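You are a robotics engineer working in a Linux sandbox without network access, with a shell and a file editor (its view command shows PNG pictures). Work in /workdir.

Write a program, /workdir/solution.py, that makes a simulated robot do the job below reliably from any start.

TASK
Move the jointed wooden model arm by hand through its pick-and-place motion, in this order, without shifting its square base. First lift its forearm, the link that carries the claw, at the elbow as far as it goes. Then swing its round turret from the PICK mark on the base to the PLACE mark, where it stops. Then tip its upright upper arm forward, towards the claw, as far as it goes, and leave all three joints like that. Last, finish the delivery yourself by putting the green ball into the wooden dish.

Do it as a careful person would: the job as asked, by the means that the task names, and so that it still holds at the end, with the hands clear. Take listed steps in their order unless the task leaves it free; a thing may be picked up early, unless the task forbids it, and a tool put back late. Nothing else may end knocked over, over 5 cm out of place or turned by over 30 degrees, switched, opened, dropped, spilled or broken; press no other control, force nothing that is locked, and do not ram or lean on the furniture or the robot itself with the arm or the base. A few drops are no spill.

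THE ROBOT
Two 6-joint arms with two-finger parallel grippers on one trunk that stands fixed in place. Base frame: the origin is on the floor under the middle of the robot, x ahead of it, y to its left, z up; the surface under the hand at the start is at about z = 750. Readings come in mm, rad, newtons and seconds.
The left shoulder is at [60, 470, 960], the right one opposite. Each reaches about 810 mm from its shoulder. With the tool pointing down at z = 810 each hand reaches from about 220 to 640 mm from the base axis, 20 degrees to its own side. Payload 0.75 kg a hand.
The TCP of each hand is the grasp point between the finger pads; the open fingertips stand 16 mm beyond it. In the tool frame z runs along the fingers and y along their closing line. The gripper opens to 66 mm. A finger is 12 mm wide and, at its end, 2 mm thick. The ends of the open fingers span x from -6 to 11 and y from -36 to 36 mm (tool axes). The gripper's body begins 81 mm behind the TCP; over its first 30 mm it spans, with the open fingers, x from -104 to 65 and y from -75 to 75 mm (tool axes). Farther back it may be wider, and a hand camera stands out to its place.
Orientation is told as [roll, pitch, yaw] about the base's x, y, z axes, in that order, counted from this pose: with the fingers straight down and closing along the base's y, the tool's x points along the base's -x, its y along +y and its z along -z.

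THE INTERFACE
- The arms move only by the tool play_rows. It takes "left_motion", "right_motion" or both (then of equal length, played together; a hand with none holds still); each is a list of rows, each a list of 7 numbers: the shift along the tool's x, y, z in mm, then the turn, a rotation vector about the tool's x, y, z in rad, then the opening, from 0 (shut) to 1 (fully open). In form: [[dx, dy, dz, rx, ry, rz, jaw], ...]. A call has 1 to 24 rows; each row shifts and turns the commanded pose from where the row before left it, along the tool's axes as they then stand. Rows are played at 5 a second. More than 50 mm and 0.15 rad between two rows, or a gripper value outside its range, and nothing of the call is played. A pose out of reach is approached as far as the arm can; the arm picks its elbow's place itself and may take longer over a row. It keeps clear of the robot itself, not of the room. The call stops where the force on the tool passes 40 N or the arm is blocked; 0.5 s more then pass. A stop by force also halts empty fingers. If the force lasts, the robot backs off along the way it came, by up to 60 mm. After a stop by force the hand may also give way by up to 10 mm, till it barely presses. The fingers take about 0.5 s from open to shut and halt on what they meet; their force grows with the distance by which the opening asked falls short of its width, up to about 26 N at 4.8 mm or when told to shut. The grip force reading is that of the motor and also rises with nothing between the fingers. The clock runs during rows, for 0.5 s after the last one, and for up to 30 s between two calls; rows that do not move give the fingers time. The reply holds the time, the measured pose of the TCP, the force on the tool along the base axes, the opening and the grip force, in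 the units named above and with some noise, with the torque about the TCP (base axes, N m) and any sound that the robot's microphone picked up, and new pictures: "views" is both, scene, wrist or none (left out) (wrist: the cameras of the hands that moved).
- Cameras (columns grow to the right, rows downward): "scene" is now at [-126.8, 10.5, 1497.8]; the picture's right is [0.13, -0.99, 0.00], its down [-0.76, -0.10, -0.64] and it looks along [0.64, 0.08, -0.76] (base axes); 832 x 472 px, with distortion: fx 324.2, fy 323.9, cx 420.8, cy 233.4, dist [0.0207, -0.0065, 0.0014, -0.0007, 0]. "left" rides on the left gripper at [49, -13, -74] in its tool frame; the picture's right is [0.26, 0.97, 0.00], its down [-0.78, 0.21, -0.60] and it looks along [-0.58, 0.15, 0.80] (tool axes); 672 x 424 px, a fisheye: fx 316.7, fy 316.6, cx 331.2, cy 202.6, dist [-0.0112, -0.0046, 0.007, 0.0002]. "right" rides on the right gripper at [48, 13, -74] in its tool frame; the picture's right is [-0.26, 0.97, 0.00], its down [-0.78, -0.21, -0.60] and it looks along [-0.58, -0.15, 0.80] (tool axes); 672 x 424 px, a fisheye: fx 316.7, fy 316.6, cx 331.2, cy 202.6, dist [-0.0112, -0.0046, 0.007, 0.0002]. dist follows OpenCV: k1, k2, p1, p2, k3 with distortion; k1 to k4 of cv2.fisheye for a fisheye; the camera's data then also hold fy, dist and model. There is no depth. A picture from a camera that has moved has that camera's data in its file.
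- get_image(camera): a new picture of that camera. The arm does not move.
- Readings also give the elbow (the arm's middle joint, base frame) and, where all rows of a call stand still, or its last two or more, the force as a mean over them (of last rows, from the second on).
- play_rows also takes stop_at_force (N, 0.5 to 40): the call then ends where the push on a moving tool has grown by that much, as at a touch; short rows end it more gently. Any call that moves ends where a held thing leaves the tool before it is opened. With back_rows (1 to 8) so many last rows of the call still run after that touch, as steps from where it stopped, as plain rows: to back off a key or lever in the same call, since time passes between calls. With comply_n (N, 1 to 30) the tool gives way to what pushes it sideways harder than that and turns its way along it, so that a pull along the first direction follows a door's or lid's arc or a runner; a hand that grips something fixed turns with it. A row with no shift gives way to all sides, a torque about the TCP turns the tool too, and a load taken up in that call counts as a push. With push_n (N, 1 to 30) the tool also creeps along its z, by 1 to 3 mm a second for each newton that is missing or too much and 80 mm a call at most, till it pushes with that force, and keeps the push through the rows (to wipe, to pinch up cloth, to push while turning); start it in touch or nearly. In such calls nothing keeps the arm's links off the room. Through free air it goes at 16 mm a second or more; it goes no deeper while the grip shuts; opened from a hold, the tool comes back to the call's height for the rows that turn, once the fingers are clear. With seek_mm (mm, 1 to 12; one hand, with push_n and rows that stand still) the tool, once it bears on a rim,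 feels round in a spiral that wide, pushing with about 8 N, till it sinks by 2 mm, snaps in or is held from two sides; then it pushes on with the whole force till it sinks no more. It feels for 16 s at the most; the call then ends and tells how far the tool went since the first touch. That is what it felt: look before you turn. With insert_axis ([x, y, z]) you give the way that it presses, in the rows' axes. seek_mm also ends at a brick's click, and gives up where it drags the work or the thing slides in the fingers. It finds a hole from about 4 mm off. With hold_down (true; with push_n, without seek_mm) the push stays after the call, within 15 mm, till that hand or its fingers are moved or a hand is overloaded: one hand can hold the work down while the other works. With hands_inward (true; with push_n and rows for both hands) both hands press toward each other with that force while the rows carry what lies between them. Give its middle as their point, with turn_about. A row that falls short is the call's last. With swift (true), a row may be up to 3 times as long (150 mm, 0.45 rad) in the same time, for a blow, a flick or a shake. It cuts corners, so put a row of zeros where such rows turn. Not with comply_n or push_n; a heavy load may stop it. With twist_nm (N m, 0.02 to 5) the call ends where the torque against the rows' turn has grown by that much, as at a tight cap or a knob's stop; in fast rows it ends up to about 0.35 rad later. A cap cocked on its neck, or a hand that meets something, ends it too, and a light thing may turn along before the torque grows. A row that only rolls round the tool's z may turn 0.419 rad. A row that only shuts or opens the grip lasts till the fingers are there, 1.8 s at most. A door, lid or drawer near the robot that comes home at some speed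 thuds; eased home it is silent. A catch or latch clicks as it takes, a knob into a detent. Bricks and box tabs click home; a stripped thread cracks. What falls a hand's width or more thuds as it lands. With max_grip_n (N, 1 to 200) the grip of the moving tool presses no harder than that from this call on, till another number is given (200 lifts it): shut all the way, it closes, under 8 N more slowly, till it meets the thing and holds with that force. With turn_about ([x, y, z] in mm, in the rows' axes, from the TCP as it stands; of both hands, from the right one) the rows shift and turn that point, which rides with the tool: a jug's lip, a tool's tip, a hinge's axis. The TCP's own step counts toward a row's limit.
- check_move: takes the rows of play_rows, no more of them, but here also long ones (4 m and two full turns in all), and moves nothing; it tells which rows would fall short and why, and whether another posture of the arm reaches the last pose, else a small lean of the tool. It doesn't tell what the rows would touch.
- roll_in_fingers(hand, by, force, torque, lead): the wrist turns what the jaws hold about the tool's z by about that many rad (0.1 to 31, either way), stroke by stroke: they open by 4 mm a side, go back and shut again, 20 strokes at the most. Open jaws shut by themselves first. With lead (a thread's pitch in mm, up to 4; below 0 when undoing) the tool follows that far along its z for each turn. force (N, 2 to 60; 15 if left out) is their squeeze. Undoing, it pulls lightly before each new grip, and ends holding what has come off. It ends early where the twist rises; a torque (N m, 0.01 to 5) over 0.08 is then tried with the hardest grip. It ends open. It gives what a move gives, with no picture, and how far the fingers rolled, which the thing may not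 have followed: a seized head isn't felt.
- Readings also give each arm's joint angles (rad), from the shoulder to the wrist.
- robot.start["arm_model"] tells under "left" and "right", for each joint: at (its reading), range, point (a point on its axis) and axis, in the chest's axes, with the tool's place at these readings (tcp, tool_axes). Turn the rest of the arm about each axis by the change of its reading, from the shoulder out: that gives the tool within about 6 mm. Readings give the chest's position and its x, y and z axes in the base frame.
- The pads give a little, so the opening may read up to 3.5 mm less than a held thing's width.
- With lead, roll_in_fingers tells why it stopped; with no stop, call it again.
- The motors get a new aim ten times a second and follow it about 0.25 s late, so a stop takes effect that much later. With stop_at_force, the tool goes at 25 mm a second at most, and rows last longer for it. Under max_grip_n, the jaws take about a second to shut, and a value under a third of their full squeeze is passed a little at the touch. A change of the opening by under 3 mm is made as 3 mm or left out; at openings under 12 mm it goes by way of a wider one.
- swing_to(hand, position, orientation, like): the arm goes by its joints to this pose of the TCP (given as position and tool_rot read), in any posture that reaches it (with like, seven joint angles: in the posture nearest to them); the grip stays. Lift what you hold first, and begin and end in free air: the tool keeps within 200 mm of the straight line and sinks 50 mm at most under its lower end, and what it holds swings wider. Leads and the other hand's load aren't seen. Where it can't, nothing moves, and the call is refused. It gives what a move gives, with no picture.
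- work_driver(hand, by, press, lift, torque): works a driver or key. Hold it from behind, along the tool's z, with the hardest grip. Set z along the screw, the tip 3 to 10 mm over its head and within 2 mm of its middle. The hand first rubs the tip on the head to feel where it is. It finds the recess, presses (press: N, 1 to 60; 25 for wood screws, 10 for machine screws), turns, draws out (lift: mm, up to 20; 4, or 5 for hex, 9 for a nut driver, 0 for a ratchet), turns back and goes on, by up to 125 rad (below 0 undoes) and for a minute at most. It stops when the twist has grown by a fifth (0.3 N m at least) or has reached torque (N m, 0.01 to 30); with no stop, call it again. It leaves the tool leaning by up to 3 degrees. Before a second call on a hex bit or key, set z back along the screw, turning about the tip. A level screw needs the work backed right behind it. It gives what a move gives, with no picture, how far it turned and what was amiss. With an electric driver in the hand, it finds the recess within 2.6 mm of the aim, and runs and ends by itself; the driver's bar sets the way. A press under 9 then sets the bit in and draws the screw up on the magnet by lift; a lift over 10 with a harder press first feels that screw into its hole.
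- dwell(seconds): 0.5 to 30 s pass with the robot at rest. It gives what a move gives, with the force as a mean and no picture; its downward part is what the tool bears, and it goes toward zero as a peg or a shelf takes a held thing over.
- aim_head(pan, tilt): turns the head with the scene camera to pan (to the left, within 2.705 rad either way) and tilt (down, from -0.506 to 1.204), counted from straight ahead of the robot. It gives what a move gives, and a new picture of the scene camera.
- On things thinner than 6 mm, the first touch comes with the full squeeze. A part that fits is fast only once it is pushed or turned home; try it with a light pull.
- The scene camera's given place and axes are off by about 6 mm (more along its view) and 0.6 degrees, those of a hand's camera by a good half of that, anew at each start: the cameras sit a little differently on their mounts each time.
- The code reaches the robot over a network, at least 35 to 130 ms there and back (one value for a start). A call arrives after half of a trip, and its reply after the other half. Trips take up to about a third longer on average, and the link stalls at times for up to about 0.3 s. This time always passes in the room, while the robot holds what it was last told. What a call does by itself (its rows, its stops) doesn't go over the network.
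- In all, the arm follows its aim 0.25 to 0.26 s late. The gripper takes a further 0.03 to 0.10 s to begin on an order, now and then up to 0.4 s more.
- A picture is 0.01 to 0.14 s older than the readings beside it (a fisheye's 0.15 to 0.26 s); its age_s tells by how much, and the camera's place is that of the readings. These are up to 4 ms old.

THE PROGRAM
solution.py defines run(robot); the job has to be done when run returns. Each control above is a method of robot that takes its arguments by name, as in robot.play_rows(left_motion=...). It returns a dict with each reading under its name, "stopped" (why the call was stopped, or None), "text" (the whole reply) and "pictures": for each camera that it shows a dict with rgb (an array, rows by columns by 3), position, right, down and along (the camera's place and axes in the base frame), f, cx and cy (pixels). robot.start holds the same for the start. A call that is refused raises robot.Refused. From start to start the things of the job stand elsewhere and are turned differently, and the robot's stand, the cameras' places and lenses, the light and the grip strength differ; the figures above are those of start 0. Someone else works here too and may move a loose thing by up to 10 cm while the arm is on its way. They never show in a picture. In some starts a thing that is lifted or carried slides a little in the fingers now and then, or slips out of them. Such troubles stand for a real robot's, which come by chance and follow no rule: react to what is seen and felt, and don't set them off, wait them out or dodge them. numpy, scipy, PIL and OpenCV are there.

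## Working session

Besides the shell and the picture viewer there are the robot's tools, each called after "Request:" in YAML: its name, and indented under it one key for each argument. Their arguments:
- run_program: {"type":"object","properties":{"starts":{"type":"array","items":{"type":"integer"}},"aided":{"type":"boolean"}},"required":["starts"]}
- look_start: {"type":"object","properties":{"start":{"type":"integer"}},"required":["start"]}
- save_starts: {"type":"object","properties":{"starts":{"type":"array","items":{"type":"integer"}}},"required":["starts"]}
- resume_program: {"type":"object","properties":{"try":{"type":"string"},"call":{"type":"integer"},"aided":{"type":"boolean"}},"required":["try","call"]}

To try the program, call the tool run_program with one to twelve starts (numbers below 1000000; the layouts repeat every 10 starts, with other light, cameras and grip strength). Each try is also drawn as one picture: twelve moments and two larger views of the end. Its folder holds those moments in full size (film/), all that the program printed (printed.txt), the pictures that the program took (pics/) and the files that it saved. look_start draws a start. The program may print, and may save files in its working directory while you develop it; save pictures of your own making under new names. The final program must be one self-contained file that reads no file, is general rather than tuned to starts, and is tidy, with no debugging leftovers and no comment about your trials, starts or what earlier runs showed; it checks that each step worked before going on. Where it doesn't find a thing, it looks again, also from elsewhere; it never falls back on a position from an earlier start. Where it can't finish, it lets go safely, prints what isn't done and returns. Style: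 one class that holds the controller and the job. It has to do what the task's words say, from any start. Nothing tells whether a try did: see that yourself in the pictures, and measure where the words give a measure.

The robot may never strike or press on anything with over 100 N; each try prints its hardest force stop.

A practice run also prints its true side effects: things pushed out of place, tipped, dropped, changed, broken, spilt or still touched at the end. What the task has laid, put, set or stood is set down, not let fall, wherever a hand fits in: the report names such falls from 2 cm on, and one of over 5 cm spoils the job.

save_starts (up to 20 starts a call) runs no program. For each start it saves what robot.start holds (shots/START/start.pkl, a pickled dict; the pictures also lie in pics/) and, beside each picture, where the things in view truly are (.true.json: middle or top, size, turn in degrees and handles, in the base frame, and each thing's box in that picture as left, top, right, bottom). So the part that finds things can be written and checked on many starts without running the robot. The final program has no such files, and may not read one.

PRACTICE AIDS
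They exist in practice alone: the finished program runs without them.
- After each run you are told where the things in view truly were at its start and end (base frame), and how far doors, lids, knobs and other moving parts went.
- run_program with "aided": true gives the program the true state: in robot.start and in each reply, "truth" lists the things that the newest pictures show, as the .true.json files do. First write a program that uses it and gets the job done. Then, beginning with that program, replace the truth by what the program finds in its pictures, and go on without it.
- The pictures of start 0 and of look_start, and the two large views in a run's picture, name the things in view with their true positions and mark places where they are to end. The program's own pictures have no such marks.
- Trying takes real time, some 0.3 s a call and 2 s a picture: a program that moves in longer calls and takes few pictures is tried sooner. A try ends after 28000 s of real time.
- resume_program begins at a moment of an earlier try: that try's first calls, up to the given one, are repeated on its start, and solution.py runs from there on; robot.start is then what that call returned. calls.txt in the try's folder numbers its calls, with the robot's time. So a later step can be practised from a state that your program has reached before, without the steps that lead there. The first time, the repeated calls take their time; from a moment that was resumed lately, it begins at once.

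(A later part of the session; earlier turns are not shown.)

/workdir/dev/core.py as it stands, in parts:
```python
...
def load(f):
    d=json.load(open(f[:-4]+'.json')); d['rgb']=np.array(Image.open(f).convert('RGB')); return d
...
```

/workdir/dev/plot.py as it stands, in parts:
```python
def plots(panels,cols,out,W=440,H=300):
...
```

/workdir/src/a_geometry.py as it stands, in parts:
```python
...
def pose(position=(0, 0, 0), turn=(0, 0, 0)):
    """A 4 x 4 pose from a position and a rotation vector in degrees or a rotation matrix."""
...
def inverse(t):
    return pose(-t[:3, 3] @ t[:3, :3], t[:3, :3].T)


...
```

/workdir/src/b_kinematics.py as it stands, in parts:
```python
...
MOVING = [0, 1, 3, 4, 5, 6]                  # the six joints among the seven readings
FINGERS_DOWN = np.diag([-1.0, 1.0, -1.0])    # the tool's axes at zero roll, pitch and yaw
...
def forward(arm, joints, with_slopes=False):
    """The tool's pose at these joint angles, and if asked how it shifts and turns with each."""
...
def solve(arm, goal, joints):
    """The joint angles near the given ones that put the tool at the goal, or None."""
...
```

```bash
cd /workdir && cat dev/harness.py dev/b.sh dev/p.sh dev/core.py dev/h5.py dev/x1.py dev/h2.py dev/plot.py; ls; ls tries 2>/dev/null || true
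```

```text
# ---- development harness
import pickle, time
np.set_printoptions(precision=1, suppress=True, linewidth=200)
def tr2(l):
    T={t['name']:t for t in l.get('truth') or []}
    g=lambda n,k:T[n][k] if n in T else None
    up=g('wooden upper arm','now')
    pv=g('wooden turret','pivot') or [0,0,777]
    return '<%s %s %s|%d,%d%s %s%s>'%(g('wooden turret','now'),None if up is None else round(30-up,1),g('wooden forearm','now'),pv[0],pv[1],'' if pv[2]==777 else ',z%d'%pv[2],g('wooden arm','yaw'),' TILT' if g('wooden arm','tilt') else '')
class Dev(Delivery):
    verbose=False; n=0; k=0; EVERY=4; VERB=()
    def step(s,arm,goal,pace=20.0,learn=0.5):
        r=super().step(arm,goal,pace,learn); s.k+=1
        if s.verbose and (s.k%s.EVERY==0 or not learn):
            q=s.joints(arm); print('   ',difference(s.tool(arm),goal),np.round((solve(arm,arm.command,q)-q)*1000).astype(int),s.gap(arm),tr2(s.readings),s.readings['stopped'] or '')
        return r
    def call(s,c,**a):
        r=super().call(c,**a)
        s.__dict__.setdefault('log',[]).append((c,a,{k:v for k,v in r.items() if k!='pictures'},s.left.command.copy()))
        if r.get('stopped'): print('STOPPED',c,r['stopped'])
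        if 'out of reach' in r.get('text',''): print('SHORT',[l for l in r['text'].split('\n') if 'out of reach' in l])
        if 'sound' in r and r['sound']: print('SOUND',r['sound'])
        return r
    def hand_picture(s,arm):
        p=super().hand_picture(arm); s.n+=1; s.pic=p
        pickle.dump(dict(data=s.readings['pictures'][arm.name],joints=p.joints,on_tool=p.on_tool,camera=p.camera,arm=arm,truth=s.readings.get('truth'),state=s.state if s.stages else None),open(f'p{s.n:02d}.pkl','wb'))
        return p
    def observe(s,*a,**k):
        r=super().observe(*a,**k)
        (len(s.stages)>1 or not r) and print('obs',s.n,r,s.state,s.views[-1].angles if r else ''); return r
    def pinch_forearm(s):
        r=super().pinch_forearm(); print('pinch',r,difference(s.tool(s.left),s.grip_pose(s.state[4:])),s.gap(s.left),tr2(s.readings),'t',s.readings['time']); return r
    def lead_joint(s,j):
        s.verbose=j in s.VERB; r=super().lead_joint(j); s.verbose=False; print('led',j,tr2(s.readings)); return r
    def release_forearm(s):
        super().release_forearm(); print('released',tr2(s.readings))
    def survey_model(s):
        super().survey_model(); print('offsets',np.degrees(s.left.offsets),s.left.mount,s.left.mount_guess[:3],'t',s.readings['time'])
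    def run(s):
        try: super().run()
        finally: pickle.dump((s.left,s.log),open('log.pkl','wb'))
cd /workdir
if [ -z "$1" ]; then cat src/*.py > solution.py; else (cat src/[a-y]*.py dev/harness.py; echo "$1") > solution.py; fi
python3 -c "import ast;ast.parse(open('solution.py').read())"
cd /workdir; for d in runs/$1_*; do echo "== $d"; grep -v '^\.\.\.\.' $d/printed.txt | sed 's/\.0 / /g; s/  */ /g; s/\[ /[/g; s/\. / /g' | cut -c1-${2:-170}; done
import glob,pickle,time,json,sys
exec(''.join(open(f).read() for f in sorted(glob.glob('/workdir/src/*.py'))))
np.set_printoptions(precision=2,suppress=True,linewidth=170)
from PIL import Image
def load(f):
    d=json.load(open(f[:-4]+'.json')); d['rgb']=np.array(Image.open(f).convert('RGB')); return d
def truth(f): return {t['name']:t for t in json.load(open(f[:-4]+'.true.json'))['things']}
def grid(ims,cols,out):
    ims=ims+[0*ims[0]]*(-len(ims)%cols)
    Image.fromarray(np.concatenate([np.concatenate(ims[i:i+cols],1) for i in range(0,len(ims),cols)])).save(out)
exec(open('/workdir/dev/plot.py').read())
exec(open('/workdir/dev/core.py').read())
def rd(d): return pose(d['left_position'],Rotation.from_euler('xyz',d['left_tool_rot']).as_matrix()@FINGERS_DOWN)
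D=[]
for k,run in enumerate(('014_start1','013_start1','014_start6','015_start6')):
  arm,log=pickle.load(open(f'runs/{run}/log.pkl','rb')); last=None
  for i,(c,a,r,cmd) in enumerate(log):
    if 'left_position' not in r: continue
    q=solve(arm,rd(r),np.array(r['left_joint angles'])[MOVING]); T=forward(arm,q)
    if i>11 and c=='play_rows' and 'left_motion' in a and r['left_finger_gap']>60 and len(a['left_motion'])<24 and not (k==1 and i>146):
        prev=cmd@inverse(pose(a['left_motion'][-1][:3],np.degrees(a['left_motion'][-1][3:6])))
        qc=solve(arm,cmd,q); dq=qc-solve(arm,prev,q); w=apply(T,(0,0,-200)); el=np.array(r['left_elbow'])
        if np.abs(dq).max()>1e-4: D.append((k//2,q,(qc-q)*1000,dq,q-last,np.hypot(*(w-arm.points[1])[:2]),np.hypot(*(w-el)[:2]),T))
    last=q
P=[]
for j in range(6):
    S=[]
    for k in (0,1):
      for sg in (-1,1):
        d=[d for d in D if d[0]==k and d[3][j]*sg>1e-3 and d[4][j]*sg>2e-3]
        x=[(e[5] if j<2 else e[6] if j==2 else e[1][j]) for e in d]; y=[e[2][j] for e in d]; S.append((x,y))
        c=np.polyfit(x,y,1); print(j,k,sg,len(d),np.round(np.mean(y),1),np.round(np.std(y),1),np.round(c,3).tolist(),np.std(y-np.polyval(c,x)).round(1))
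    P.append((f'q{j}',S))
plots(P,3,'view/m.png')
class X(Dev):
    def probe(s,name,vec,roll,amounts):
        L=s.left; T0=s.tool(L); R=(base_pose(s.state)@link_poses(s.state[4:])[1])[:3,:3]; print(name)
        for a in amounts:
            g=pose(R@np.array(vec)*a)@T0@pose(turn=(0,0,-roll*a)); s.step(L,g,learn=0.0); q=s.joints(L)
            print('  ',a,(s.tool(L)[:3,3]-T0[:3,3])@R,np.round((solve(L,L.command,q)-q)*1000).astype(int),tr2(s.readings))
    def again(s):
        s.release_forearm(); s.check_model(LIFT,s.state[4:]); s.pinch_forearm()
    def run(s):
        s.park(); s.survey_model(); s.move_joint(LIFT); s.pinch_forearm()
        s.probe('down',(0,0,-1),0,[1,2,3,4,5,6,7]); s.again()
        s.probe('up',(0,0,1),0,[2,4,6,8,10,12,14,16]); s.again()
        s.probe('back',(-1,0,0),0,[1,2,3,4,6,8]); s.again()
        s.probe('fore',(1,0,0),0,[1,2,3,4,6,8]); s.again()
        s.probe('tang',(0,-1,0),0,[1,2,3,4,6]); 
        s.probe('roll',(0,0,0),1,[1,2,3,4,5,6,0,-1,-2,-3,-4]); s.release_forearm()
def run(robot): X(robot).run()
exec(open('/workdir/dev/core.py').read())
np.set_printoptions(precision=0)
arm,log=pickle.load(open(sys.argv[1]+'/log.pkl','rb'))
def rd(d): return pose(d['left_position'],Rotation.from_euler('xyz',d['left_tool_rot']).as_matrix()@FINGERS_DOWN)
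H={'vec':lambda r:pose(r[:3],np.degrees(r[3:6])),
   'round3':lambda r:pose(np.round(r[:3],1),np.degrees(np.round(r[3:6],3))),
   'euler':lambda r:pose(r[:3],Rotation.from_euler('xyz',r[3:6]).as_matrix()),
   'EULER':lambda r:pose(r[:3],Rotation.from_euler('XYZ',r[3:6]).as_matrix()),
   'turnfirst':lambda r:pose(turn=np.degrees(r[3:6]))@pose(r[:3])}
C=None
for i,(c,a,r,cmd) in enumerate(log):
    if c=='swing_to' and a['hand']=='left': C={k:cmd.copy() for k in H}
    if c=='play_rows' and 'left_motion' in a and C:
        for k in H:
            for row in a['left_motion']: C[k]=C[k]@H[k](np.array(row))
        q=solve(arm,rd(r),np.array(r['left_joint angles'])[MOVING])
        extra=[l for l in r['text'].split('\n') if not l.startswith(('left_','right_','chest','head','time','truth'))]
        if len(a['left_motion'])>1 or i%5==0: print(i,len(a['left_motion']),*[np.round((solve(arm,C[k],q)-q)*1000).astype(int) for k in sys.argv[2:]],np.round(q,1).tolist(),str(extra)[:150])
def plots(panels,cols,out,W=440,H=300):
    ims=[]
    for title,series in panels:
        im=np.full((H,W,3),255,np.uint8); X=np.concatenate([np.asarray(s[0],float) for s in series]); Y=np.concatenate([np.asarray(s[1],float) for s in series])
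        x0,x1,y0,y1=X.min(),X.max()+1e-9,Y.min(),Y.max()+1e-9
        f=lambda x,y:(int(45+(x-x0)/(x1-x0)*(W-55)),int(H-22-(y-y0)/(y1-y0)*(H-44)))
        for t in np.linspace(0,1,5):
            x=x0+t*(x1-x0); y=y0+t*(y1-y0); cv2.line(im,f(x,y0),f(x,y1),(225,)*3); cv2.line(im,f(x0,y),f(x1,y),(225,)*3)
            cv2.putText(im,'%.3g'%x,(f(x,y0)[0]-18,H-6),0,.38,(0,0,0)); cv2.putText(im,'%.3g'%y,(2,f(x0,y)[1]+4),0,.38,(0,0,0))
        for k,s in enumerate(series):
            c=[(220,0,0),(0,0,220),(0,150,0),(200,130,0),(150,0,180),(0,160,160)][k%6]; P=[f(x,y) for x,y in zip(s[0],s[1])]
            for p in P: cv2.circle(im,p,2,c,-1)
            if len(s)>2: cv2.polylines(im,[np.array(P)],False,c)
        cv2.putText(im,title,(60,14),0,.45,(0,0,0)); ims.append(im)
    grid(ims,cols,out)
dev
pics
runs
shots
solution.py
src
start0
view
```

```bash
cd /workdir && sed -i "s/,'015_start6'//" dev/h5.py && python3 dev/h5.py && ls runs && sh dev/p.sh 015 && sh dev/p.sh 014
```

```text
0 0 -1 23 -2.4 1.5 [0.017, -10.987] 1.2
0 0 1 20 4.4 1.4 [-0.01, 9.274] 1.3
0 1 -1 12 -4.9 2.4 [0.005, -6.828] 2.4
0 1 1 10 4.9 2.7 [-0.017, 10.829] 2.5
1 0 -1 18 -45.1 4.8 [-0.063, -16.778] 2.5
1 0 1 27 -5.3 2.7 [-0.011, 0.106] 2.7
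1 1 -1 8 -39.6 5.8 [-0.082, -10.018] 1.9
1 1 1 14 -0.3 2.1 [-0.026, 9.456] 1.8
2 0 -1 36 -13.3 6.5 [0.003, -14.066] 6.5
2 0 1 17 4.3 4.7 [-0.043, 13.791] 4.5
2 1 -1 18 -13.6 3.7 [-0.002, -13.299] 3.7
2 1 1 5 2.1 1.8 [-0.057, 12.54] 1.0
3 0 -1 25 -5.1 6.4 [-3.461, -5.78] 3.9
3 0 1 23 7.0 8.4 [-3.484, 7.433] 6.9
3 1 -1 17 -6.8 6.2 [-3.368, -6.947] 3.9
3 1 1 9 7.0 5.8 [-2.631, 7.271] 4.5
4 0 -1 19 -7.7 2.2 [-1.958, -10.196] 2.1
4 0 1 15 1.4 1.8 [-1.037, 0.261] 1.8
4 1 -1 9 -9.2 3.2 [-8.689, -22.152] 2.7
4 1 1 12 2.2 3.3 [-0.369, 1.687] 3.3
5 0 -1 24 -4.4 6.5 [-1.605, -6.659] 6.1
5 0 1 25 4.7 6.1 [0.738, 4.789] 5.9
5 1 -1 10 -1.3 7.1 [-1.707, -3.732] 6.7
5 1 1 13 3.5 2.6 [0.504, 3.734] 2.3
002_start4
003_start4
004_start4
005_start4
006_start6
007_start4
008_start1
009_start1
010_start1
010_start2
010_start6
011_start1
011_start14
011_start2
011_start6
012_start1
013_start1
014_start1
014_start6
015_start6
== runs/015_start6
offsets [-0.9 -0.1 -0.4 2.5 1.8 -2.3] [-1.6 -0.8 -1.5 -0.4 0.2 -0.2] [-3.3 -2 -1.6] t 52.4
pinch True [-0.2 1.3 -1.7 0.5 -0.2 0.1] 13.8 <0 5 20.6|490,210 -90.0> t 64.7
led 2 <0.7 5 50.0|491,209 -90.0>
released <0.7 5.3 50.0|491,209 -90.0>
obs 10 True [488.4 209.4 750.1 -89.6 0.6 5.6 49.8] [1 5.2 49.7]
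obs 11 True [488.3 209.2 749.7 -89.4 0.3 5.4 49.4] [-1.1 4.6 47.7]
pinch True [0.6 -1.2 -1.7 0.3 -0 -0.2] 13.6 <0.6 5.6 49.1|491,209 -90.0> t 114.1
down
 1 [-0 0.1 -0 ] [-4 -6 -11 -12 -5 5] <0.5 5.6 49.1|491,209 -90.0>
 2 [0.1 -0.2 -0.3] [-4 -4 4 -7 -4 6] <0.6 5.6 49.0|491,209 -90.0>
 3 [0.1 -0.1 -0.4] [-3 -3 2 5 -3 9] <0.7 5.6 48.9|491,209 -90.0>
 4 [0 -0 -0.3] [-3 -1 -16 2 -1 13] <0.6 5.6 48.9|491,209 -90.0>
 5 [0 0.2 -0.3] [-3 1 -14 -1 -3 15] <0.5 5.6 48.9|491,209 -90.0>
 6 [0 0.2 -0.3] [-2 0 5 -2 -1 9] <0.4 5.6 48.9|491,209 -90.0>
 7 [0.1 0.1 -0.5] [4 1 5 8 10 12] <0.5 5.6 48.8|491,209 -90.0>
released <0.6 5.6 48.7|491,209 -90.0>
obs 12 True [487.7 209.6 750 -89.5 0.1 5.9 48.4] [0.6 5.7 48.4]
obs 13 True [487.8 209.4 749.5 -89.3 0.2 5.8 48.2] [-1.1 4.8 46.2]
pinch True [1.7 -0.8 -0.8 0.5 -0.2 -0.2] 13.6 <0.5 5.6 48.0|491,209 -90.0> t 152.7
up
 2 [0.4 0 -0.4] [-1 -42 -3 -2 -3 0] <0.4 5.6 47.7|491,209 -90.0>
 4 [0.5 0 -0.4] [-1 -47 -6 -13 -11 -4] <0.4 5.6 47.7|491,209 -89.0>
 6 [0.4 0.1 -0.2] [-1 -51 -7 -11 -9 -10] <0.4 5.6 47.7|491,209 -89.0>
 8 [0.2 0.1 -0.1] [-1 -54 -8 3 -7 -17] <0.4 5.6 47.7|491,209 -89.0>
 10 [-0.2 0.2 0.2] [-1 -58 -8 1 -4 -19] <0.4 5.6 47.7|491,209 -89.0>
 12 [-0.3 0.1 0.2] [-1 -60 -7 -6 3 -15] <0.5 5.5 47.8|491,209 -89.0>
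 14 [-0.2 0.1 0.2] [-1 -62 -10 -15 -3 -20] <0.5 5.5 47.8|491,209 -89.0>
 16 [-0.1 0.1 0.4] [0 -66 -10 -13 -9 -25] <0.5 5.5 47.8|491,209 -89.0>
released <0.9 5.2 47.8|491,209 -90.0>
obs 14 True [487.3 209.2 749.7 -89.5 0.6 5.6 47.7] [1.2 5.2 47.7]
obs 15 True [487.5 208.9 749.1 -89.3 0.6 5.4 47.5] [-1.1 4.6 45.2]
pinch True [-0 0.7 0.4 -0.4 0.1 0.2] 13.6 <0.9 5.2 48.0|491,209 -90.0> t 193.7
back
 1 [0.2 -0.9 -0.1] [-7 -39 5 -1 4 2] <1.4 5.2 47.8|491,209 -90.0>
 2 [-0.2 -1.5 -0.2] [-8 -38 2 9 2 -4] <1.8 5.1 47.8|491,209 -90.0>
 3 [-0.6 -1.6 0.2] [-10 -37 -15 2 -6 -6] <1.9 5 47.8|491,209 -89.0>
 4 [-0.4 -1.9 0 ] [-11 -41 8 5 -6 -6] <2.4 5 47.8|491,209 -89.0>
 6 [-1.3 -2.8 0.8] [-14 -39 8 5 -5 -1] <3 5 47.8|491,209 -89.0>
 8 [-1.9 -3.4 0.9] [-16 -40 9 7 -5 -5] <3.8 5 47.8|491,209 -89.0>
released <3.9 5.3 47.8|491,209 -89.0>
obs 16 True [487.3 209.6 749.3 -89.1 3 5.5 47.3] [4.5 5.1 47.6]
obs 17 True [487.6 209.3 748.8 -89 3.6 5.4 47.3] [2.7 4.4 45.7]
pinch True [0.4 -1.3 -1.3 0.3 -0.1 -0.2] 13.6 <4 5.6 46.7|491,209 -89.0> t 232.6
fore
 1 [0 -0 -0.] [3 -4 -13 1 -4 -4] <3.9 5.6 46.7|491,209 -89.0>
 2 [0.3 0.6 -0.2] [4 -5 -12 -2 -2 2] <3.6 5.8 46.7|491,209 -89.0>
 3 [0.5 0.9 -0.4] [5 -5 -10 -11 5 14] <3.4 5.9 46.7|491,209 -89.0>
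 4 [0.6 1 -0.5] [6 -4 -13 -18 5 13] <3.3 6 46.7|491,209 -89.0>
 6 [1.7 1.6 -1.3] [9 -5 -15 -14 4 13] <3 6.3 46.7|491,209 -89.0>
 8 [2.2 1.8 -1.4] [11 -2 -19 -12 5 10] <3 6.4 46.8|491,209 -89.0>
released <3 6.5 46.8|491,208 -89.0>
obs 18 True [486.9 208.8 749.1 -88.7 2.6 6.8 46.7] [3.1 6.5 46.7]
obs 19 True [487.2 208.6 748.4 -88.5 2.7 6.7 46.5] [1.3 5.5 44.3]
pinch True [1.1 0.6 -0.3 -0 -0 0.3] 13.6 <2.8 6.5 46.2|491,208 -89.0> t 272.3
tang
 1 [0.1 -0.6 0.1] [6 -41 12 0 -6 2] <3.1 6.5 46.2|491,208 -89.0>
 2 [0.4 -1.6 -0 ] [6 -42 12 2 -3 5] <3.9 6.5 46.2|491,208 -89.0>
 3 [0.6 -3 -0.1] [4 -42 12 1 1 7] <4.7 6.5 46.2|491,208 -89.0>
 4 [0.3 -4.7 -0.2] [5 -36 6 2 0 6] <6.1 6.6 46.2|491,208 -89.0>
 6 [0.1 -6.7 0.3] [4 -34 7 -2 -9 8] <7.3 6.5 46.2|491,208 -89.0>
roll
 1 [0 -0.2 -0 ] [3 -33 7 -3 -7 18] <7.5 6.5 46.2|491,208 -89.0>
 2 [-0.2 -0.4 0.1] [3 -33 6 -2 -5 26] <7.6 6.4 46.2|491,208 -89.0>
 3 [-0.1 -0.2 0.2] [2 -33 -16 -4 6 38] <7.6 6.4 46.3|491,208 -89.0>
 4 [-0.5 -0 0.4] [2 -33 -15 -8 7 45] <7.4 6.5 46.6|491,208 -89.0>
 5 [-0.4 1.1 1.6] [3 -33 -10 -9 6 45] <7 6.6 47.8|491,208 -89.0>
 6 [-0.3 0.1 1.9] [7 -30 6 5 8 46] <7.4 6.8 48.0|491,208 -89.0>
 0 [0.3 0.2 0.7] [6 -1 -17 4 2 -22] <7.5 6.8 47.3|491,208 -89.0>
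 -1 [0.9 0.6 -0 ] [4 -7 -8 -6 -6 -19] <7.2 6.8 46.8|491,208 -89.0>
 -2 [1.6 -1.4 -1.7] [-4 -40 4 3 1 -20] <8.4 6.8 45.4|491,208 -89.0>
 -3 [0.4 -0.9 -0.8] [-5 -40 -15 -9 -6 -25] <7.5 6.8 45.2|490,209 -89.0>
 -4 [0 -1.5 -2.2] [-5 -40 5 -7 -5 -37] <8.7 6.6 44.8|490,210 -88.0>
released <9 6.6 44.7|490,210 -88.0>
== runs/014_start1
offsets [-0.3 0 -0.3 1.1 0.5 1.3] [3.8 -1.5 -3.8 -0.2 0 -0.2] [1.2 -1.5 -3.4] t 54.2
pinch True [-0.6 -0.5 -1.6 0.6 0.1 0 ] 14.4 <0.1 5 20.9|590,110 -90.0> t 66.8
 [-1 -0.6 -0.6 2 -0.2 -0.2] [-3 -43 -7 14 1 29] 14.4 <0.3 5 23.6|590,110 -90.0> 
 [-0.5 -0.7 0 1.7 0.1 -0.1] [-5 -48 0 4 3 35] 14.4 <0.2 5 29.9|590,110 -90.0> 
 [-0.3 -0.4 0.5 1.3 -0.3 -0.2] [-5 -48 -6 8 2 18] 14.4 <0.1 5 36.3|590,110 -90.0> 
 [-0.3 -0.7 0.3 1.5 0 0.1] [-8 -53 5 -2 3 35] 14.4 <0.1 5 42.3|590,110 -90.0> 
 [0 -0.6 0.6 1.2 -0.1 -0 ] [-8 -50 2 3 -3 26] 14.4 <-0 5 48.6|590,110 -90.0> 
 [-0.4 -0.3 0.8 1.3 0.1 -0.1] [-8 -47 -2 2 -6 28] 14.4 <0.1 5 50.0|590,110 -90.0> 
 [-0.4 -0.8 -0.2 2.2 -0 -0.2] [-8 -50 0 5 -10 40] 14.4 <0.1 5 50.0|590,110 -90.0> 
 [-0.1 -0.2 0.3 2.7 -0.1 -0 ] [-8 -50 1 3 -9 51] 14.4 <0 5 50.0|590,110 -90.0> 
led 2 <0 5 50.0|590,110 -90.0>
released <0.3 5.1 50.0|590,110 -90.0>
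obs 10 True [589.6 109.1 749.8 -90.1 0.3 5.2 49.8] [-0 5.2 49.7]
obs 11 True [589.5 109.2 749.5 -90 -0.2 5 49.3] [-2 4.3 47 ]
pinch True [-0.3 -0.4 1 0 -0.4 0.2] 14 <0.3 5.1 49.9|590,110 -90.0> t 121.2
 [-0.2 -0.4 0.7 0.9 0.1 -0.4] [-3 -47 6 -9 -4 18] 14 <7.3 5.1 49.9|590,110 -90.0> 
 [-0.5 0.2 0.6 0.9 -0.3 -0.1] [-3 -45 4 -5 0 15] 14 <15.6 5.1 49.9|590,110 -90.0> 
 [0.2 0.4 0.5 0.7 -0.4 -0 ] [-2 -45 4 -1 3 14] 14 <23.4 5.1 49.9|590,110 -90.0> 
 [0.6 0.2 0.5 0.8 -0.4 0.1] [-1 -43 8 -9 -3 21] 14 <31.1 5.1 50.0|590,110 -90.0> 
 [-0.2 0 0.2 0.9 -0.6 -0 ] [-2 -40 8 -14 -12 22] 14 <39.4 5.2 49.9|590,110 -90.0> 
 [-0.3 0.2 0 0.7 -0.6 -0 ] [0 -38 5 -2 -13 20] 14 <47.5 5.3 49.9|590,110 -90.0> 
 [-0.3 -0.2 -0.1 0.6 -0.9 -0.1] [0 -40 6 -1 -6 20] 14 <55.4 5.4 49.9|590,110 -90.0> 
 [-0 -0.4 0.1 0.6 -0.7 0 ] [-2 -4 -10 0 -15 17] 14 <63.1 5.4 50.0|590,110 -90.0> 
 [0.2 -0.2 0.2 0.2 -0.8 0.1] [-3 -5 -8 -1 -14 18] 14 <71.2 5.4 50.0|590,110 -90.0> 
 [-0.3 0 0.2 0.2 -0.7 -0.2] [-2 -4 -6 8 -12 12] 14 <79.5 5.4 50.0|590,110 -90.0> 
 [-0.1 -0.3 0.4 0.1 -0.7 0 ] [-2 -3 -4 5 -11 14] 14 <87.1 5.4 50.0|590,110 -90.0> 
 [-0.1 -0.2 0.3 0.1 -0.8 0 ] [-3 -3 -5 5 -12 16] 14 <89.2 5.5 50.0|590,110 -90.0> 
 [-0.7 -0.9 0.3 -0.1 -0.7 0.1] [-5 -2 -9 -1 -12 18] 14 <90 5.4 50.0|589,110 -90.0> 
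 [-0.8 -1.5 0.4 -0.2 -0.6 -0.1] [-5 -5 -3 1 -9 15] 14 <90 5.4 50.0|589,110 -91.0> 
 [-1.7 -1.5 -0.6 -0.2 -2.5 -0.3] [-5 -7 -5 3 2 49] 14 <90 5.4 50.0|589,110 -91.0> 
led 0 <90 5.4 50.0|589,110 -91.0>
released <90 5.3 50.0|589,110 -91.0>
obs 12 True [588 110.2 749.6 -90.5 90 5.2 49.9] [90.5 5.3 50 ]
obs 13 True [587.7 109.5 749.2 -90.5 90.1 5.1 49.7] [88.4 4.3 47.4]
pinch True [0.1 -0.3 -0.2 -0.2 -0.2 0.1] 14 <89.9 5.4 49.4|589,110 -91.0> t 188.6
 [0.5 -0.4 0.4 0.2 -0.3 0.3] [2 -44 6 2 -7 7] 14 <90 5.8 49.5|589,110 -91.0> 
 [0.9 -0.2 1 -0.1 -0 -0.1] [5 -47 14 8 -5 -7] 14 <90 10.2 49.7|588,110 -91.0> 
 [0.2 0.2 1 0 -0.2 -0.1] [6 -42 15 12 -6 -4] 13.7 <90 15.1 49.7|587,109 -91.0> 
 [0.5 0.6 1.4 -0.2 0 0.1] [6 -4 7 3 -6 -4] 14 <90 19.8 49.6|587,109 -91.0> 
 [-0.5 -0.1 -0.2 -0.1 -0.5 0.3] [6 -1 7 1 -8 12] 14 <89.7 25.1 49.5|587,109 -91.0> 
 [0.6 -0.3 0.8 -0.2 -0.1 -0 ] [7 -2 14 5 -5 -2] 14 <89.7 29.4 49.4|587,109 -91.0> 
 [1.2 0.1 1.4 -0.2 -0.2 0.1] [8 0 14 5 -4 -2] 13.7 <89.8 30 48.8|587,109 -91.0> 
 [0.7 0.1 1.3 -0.3 -0.5 0.2] [7 0 11 -2 -2 6] 13.7 <89.9 30 48.6|587,109 -91.0> 
 [1.4 0.3 1.7 0.2 -1.3 0.3] [8 -39 11 2 -5 21] 14 <90 30 49.3|587,109 -91.0> 
 [1.1 0.5 1.2 -0.1 -2 0.4] [8 3 8 -3 -10 38] 14 <90 30 49.5|587,109 -92.0> 
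led 1 <90 30 49.5|587,109 -92.0>
released <90 30 49.6|587,109 -92.0>
obs 14 True [585.8 109.1 749.3 -91.5 91.4 29.6 50.1] [92.2 29.3 50.3]
obs 15 True [585.4 108.5 748.7 -91.5 89.5 30.5 49.8] [88.4 33.6 50.8]

== runs/014_start6
offsets [-0.9 -0.1 -0.5 2.6 1.8 -2.3] [-1.5 -0.8 -1.5 -0.4 0.2 -0.2] [-3.3 -2 -1.6] t 52.8
pinch True [0.7 -0.1 -1.1 0.2 -0 -0.2] 14 <-0 5 21.3|490,210 -90.0> t 62.6
 [0.4 -0.5 -1.7 2.4 -0 0.1] [5 -38 -12 4 1 44] 14 <0.2 5 21.6|490,210 -90.0> 
 [-0 -0.7 -1.2 1.7 0 -0.1] [-7 -43 -15 5 1 31] 14 <0.5 5 28.1|490,210 -90.0> 
 [-0.4 -0.4 -0.1 1.1 0 -0 ] [-9 -43 -1 9 4 23] 14 <0.8 5 34.9|490,210 -90.0> 
 [-0.6 -0.8 -0.6 1.5 -0.3 -0.4] [-9 -43 -2 2 3 21] 14 <0.7 5 40.7|490,210 -90.0> 
 [-0.3 -0.2 0 1 -0.1 -0 ] [-10 -41 -1 11 4 20] 13.8 <0.4 5 47.3|490,210 -90.0> 
 [-0.3 -0.8 -0.4 1.4 0 -0.1] [-10 -42 0 -9 3 27] 13.8 <0.4 5 49.9|490,210 -90.0> 
 [-0.2 -1.5 -1.4 2.1 0.1 -0.3] [-10 -44 0 -7 0 38] 14 <0.4 5 50.0|490,210 -90.0> 
 [0.1 1.5 0.5 2.3 -0.3 0.1] [-7 -39 -5 13 -4 39] 14 <0 5 50.0|490,210,z778 -90 TILT> 
led 2 <0 5 50.0|490,210,z778 -90 TILT>
released <0.2 5.3 50.0|490,210 -90.0>
obs 10 True [487.9 210 750.6 -90.2 0.5 5.5 50 ] [0.8 5.3 50 ]
obs 11 True [487.7 209.6 750.1 -90 -0 5.4 49.5] [-1.8 4.5 47.5]
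pinch True [0.1 -0.1 -1.1 0.2 -0.1 -0.3] 13.6 <0.2 5.3 49.2|490,210 -90.0> t 115.7
 [0.6 0.3 -1 1 -0 -0 ] [-5 -45 0 -7 1 17] 13.6 <2.9 5.2 49.7|490,210 -90.0> 
 [0.5 0.5 -0.2 0.5 -0.1 -0 ] [-1 -45 -1 -4 1 9] 13.6 <10.8 5 50.0|489,209 -90.0> 
 [-0 -0.2 -0.1 0.4 -0 -0 ] [-1 -47 3 -9 -2 11] 13.6 <18.7 5 50.0|489,209 -91.0> 
 [-0.2 -0.9 -0.2 0.5 -0.2 -0 ] [-3 -49 6 -9 -5 14] 13.6 <26.6 5 50.0|489,209 -91.0> 
 [-0.7 -0.3 0.4 0.2 -0.3 -0.3] [-5 -47 4 0 -8 5] 13.6 <34.4 5 50.0|488,208 -91.0> 
 [-0.9 -0.5 0.3 0.2 -0.4 -0.2] [-9 -44 0 -1 -7 8] 13.6 <42.1 5 50.0|487,209 -92.0> 
 [-0.2 -0 0.9 0 -0.3 -0.2] [-8 -37 0 3 -8 6] 13.6 <49.4 5 50.0|487,210,z778 -92.0> 
 [-1.4 -0.4 -0.2 0.2 -0.4 -0.2] [-11 0 -21 0 -7 12] 13.6 <56.9 5 50.0|486,210 -93.0> 
 [-0.4 -0.9 0.4 0 -0.4 -0.3] [-10 -2 -14 8 -3 6] 13.6 <64.8 5 50.0|486,210 -93.0> 
 [-1.2 -1.3 -0 0.2 -0.4 -0.3] [-13 2 -15 6 -9 10] 13.6 <72.8 5 50.0|486,210 -93.0> 
 [-1.3 -1 0.4 0.1 -0.4 -0.4] [-11 3 -16 6 -6 7] 13.6 <81.3 5 50.0|486,211 -93.0> 
 [-0.8 -1.1 0.6 -0.4 -0.4 -0.5] [-11 -1 -8 5 6 10] 13.6 <87.3 5 50.0|486,211 -93.0> 
 [-1.4 -1.5 0.2 -0.1 -0.4 -0.2] [-14 4 -14 2 -3 12] 13.6 <89 5 50.0|486,211 -93.0> 
 [-1.2 -1.3 0.2 -0.3 -0.5 -0.4] [-13 1 -11 3 2 13] 13.6 <89.8 5 50.0|486,211 -93.0> 
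 [-0.4 -0 1.6 -0.2 -1.7 -0.2] [-9 -40 -11 5 -2 29] 13.6 <88.9 5 50.0|485,212,z778 -94 TILT> 
led 0 <88.9 5 50.0|485,212,z778 -94 TILT>
released <88.9 5.9 50.0|485,213 -94.0>
obs 12 True [482.4 213.5 750.2 -93.3 89 5.8 50 ] [89.6 6 50.2]
obs 13 True [482.1 212.2 749.5 -93.3 89 5.6 49.8] [88 5.3 48.2]
pinch True [1.5 -0.2 0.4 0.2 0.2 0 ] 14 <88.8 5.6 50.0|485,213 -94.0> t 179.7
 [-0.3 0.5 0.6 -0 -0.2 -0.2] [8 -1 7 11 -5 -2] 14 <89.1 9.8 50.0|483,212 -94.0> 
 [0.1 0.1 0 0.1 -0.7 0.1] [8 -39 6 -1 3 7] 14 <88.9 14.2 49.0|483,212 -94.0> 
 [0.8 0.1 0.8 -0.1 -0.4 -0 ] [10 -2 8 -1 -4 0] 14 <88.9 18.5 49.0|482,212 -94.0> 
 [0.8 0.1 0.8 -0.2 -0.4 0 ] [10 1 12 4 -3 2] 14 <88.7 23.4 48.9|482,212 -94.0> 
 [-0.1 0.7 0.2 0.1 -0.5 0.2] [-2 6 6 -4 -8 5] 14 <88.9 28.6 48.9|482,212 -94.0> 
 [-0.2 0.9 0 -0 -0.5 0.2] [10 4 6 2 -6 8] 14 <88.9 29.8 48.9|482,212 -94.0> 
 [0.9 0.1 1.6 -0.1 -0.1 0.3] [8 7 5 -2 -6 -4] 14 <88.7 30 48.9|482,212 -94.0> 
 [0.6 0.1 0.5 -0.2 -1.8 0.3] [8 3 4 -8 -6 35] 14 <88.6 30 48.9|482,212 -94.0> 
 [0.9 0.3 3.3 -0.2 -1.5 0.2] [9 -30 -12 -5 -5 20] 14 <88.8 29.3 50.0|481,212 -94.0> 
led 1 <88.8 29.3 50.0|481,212 -94.0>
released <88.8 29.2 50.0|481,212 -94.0>
obs 14 True [478.4 213.1 749.5 -93.8 90.1 28.5 50.1] [90.9 28.3 50.3]
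obs 15 True [478.2 212.3 748.8 -93.7 88.3 29.6 50.1] [87.8 32.4 51.4]
```

View /workdir/view/m.png

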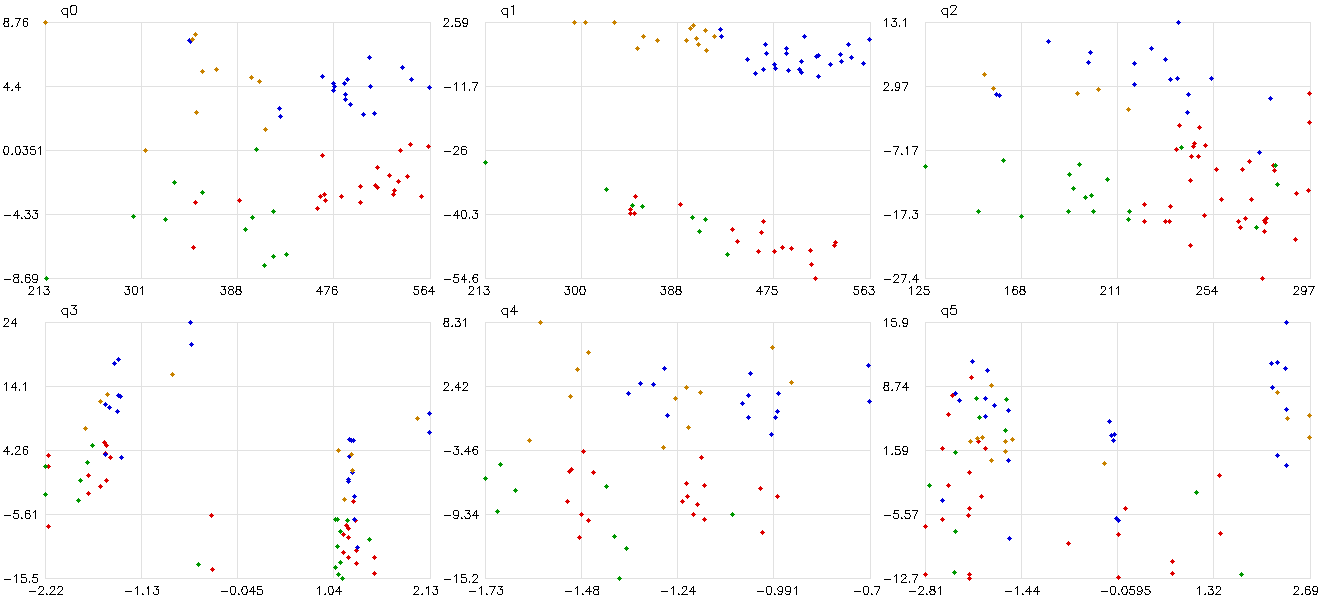

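View /workdir/start0/pics/000_scene.png

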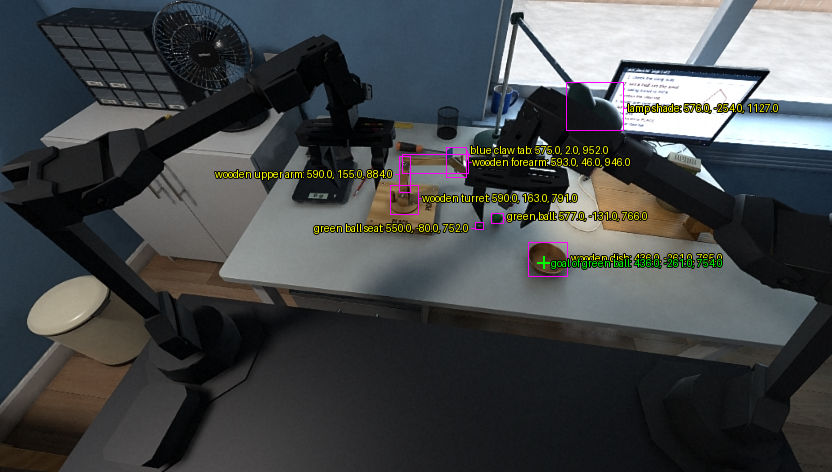

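```bash
cd /workdir && cat > dev/h6.py <<'E'
exec(open('/workdir/dev/core.py').read())
def rd(d): return pose(d['left_position'],Rotation.from_euler('xyz',d['left_tool_rot']).as_matrix()@FINGERS_DOWN)
D=[]
runs=sys.argv[1:] or ('014_start1','013_start1','014_start6')
for k,run in enumerate(runs):
  arm,log=pickle.load(open(f'runs/{run}/log.pkl','rb')); last=None
  for i,(c,a,r,cmd) in enumerate(log):
    if 'left_position' not in r: continue
    q=solve(arm,rd(r),np.array(r['left_joint angles'])[MOVING]); T,J=forward(arm,q,True)
    if i>11 and c=='play_rows' and 'left_motion' in a and r['left_finger_gap']>60 and len(a['left_motion'])<24 and not (run=='013_start1' and i>146):
        prev=cmd@inverse(pose(a['left_motion'][-1][:3],np.degrees(a['left_motion'][-1][3:6])))
        qc=solve(arm,cmd,q); dq=qc-solve(arm,prev,q)
        g=lambda v:(J[:3].T+np.cross(np.radians(J[3:].T),T[:3,:3]@v))[:,2]
        if np.abs(dq).max()>1e-4: D.append((k,q,(qc-q)*1000,dq,q-last,g(np.array([-10,0,-130.])),np.array(r['left_joint angles'])[MOVING]))
    last=q
P=[]
for j in range(6):
    S=[]
    for sg in (-1,1):
        d=[d for d in D if d[3][j]*sg>1e-3 and d[4][j]*sg>2e-3]
        x=[e[5][j] if j else e[1][0] for e in d]; y=[e[2][j] for e in d]; S.append((x,y))
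        c=np.polyfit(x,y,1); print(j,sg,len(d),np.round(np.mean(y),1),np.round(np.std(y),1),np.round(c,3).tolist(),np.std(y-np.polyval(c,x)).round(1))
    P.append((f'q{j}',S))
plots(P,3,'view/m.png')
print(np.std([e[1]-e[6] for e in D],0)*1000,np.mean([e[1]-e[6] for e in D],0)*1000)
E
python3 dev/h6.py
```

```text
0 -1 35 -3.3 2.2 [0.415, -3.543] 2.2
0 1 30 4.6 2.0 [-2.409, 6.206] 1.7
1 -1 26 -43.4 5.7 [0.07, -12.211] 3.1
1 1 41 -3.6 3.4 [0.024, 7.941] 2.9
2 -1 54 -13.4 5.7 [0.022, -7.553] 5.6
2 1 22 3.8 4.3 [0.057, 18.01] 3.7
3 -1 42 -5.8 6.4 [0.116, -5.742] 3.8
3 1 32 7.0 7.8 [0.107, 7.207] 6.0
4 -1 28 -8.2 2.6 [0.084, -4.098] 2.5
4 1 27 1.7 2.6 [0.011, 2.194] 2.6
5 -1 34 -3.5 6.8 [0.614, -5.694] 5.8
5 1 38 4.3 5.2 [-0.236, 5.09] 5.0
[0.7  0.84 1.18 1.04 0.89 1.13] [-0.17  0.17  0.08  0.13 -0.03 -0.44]
```

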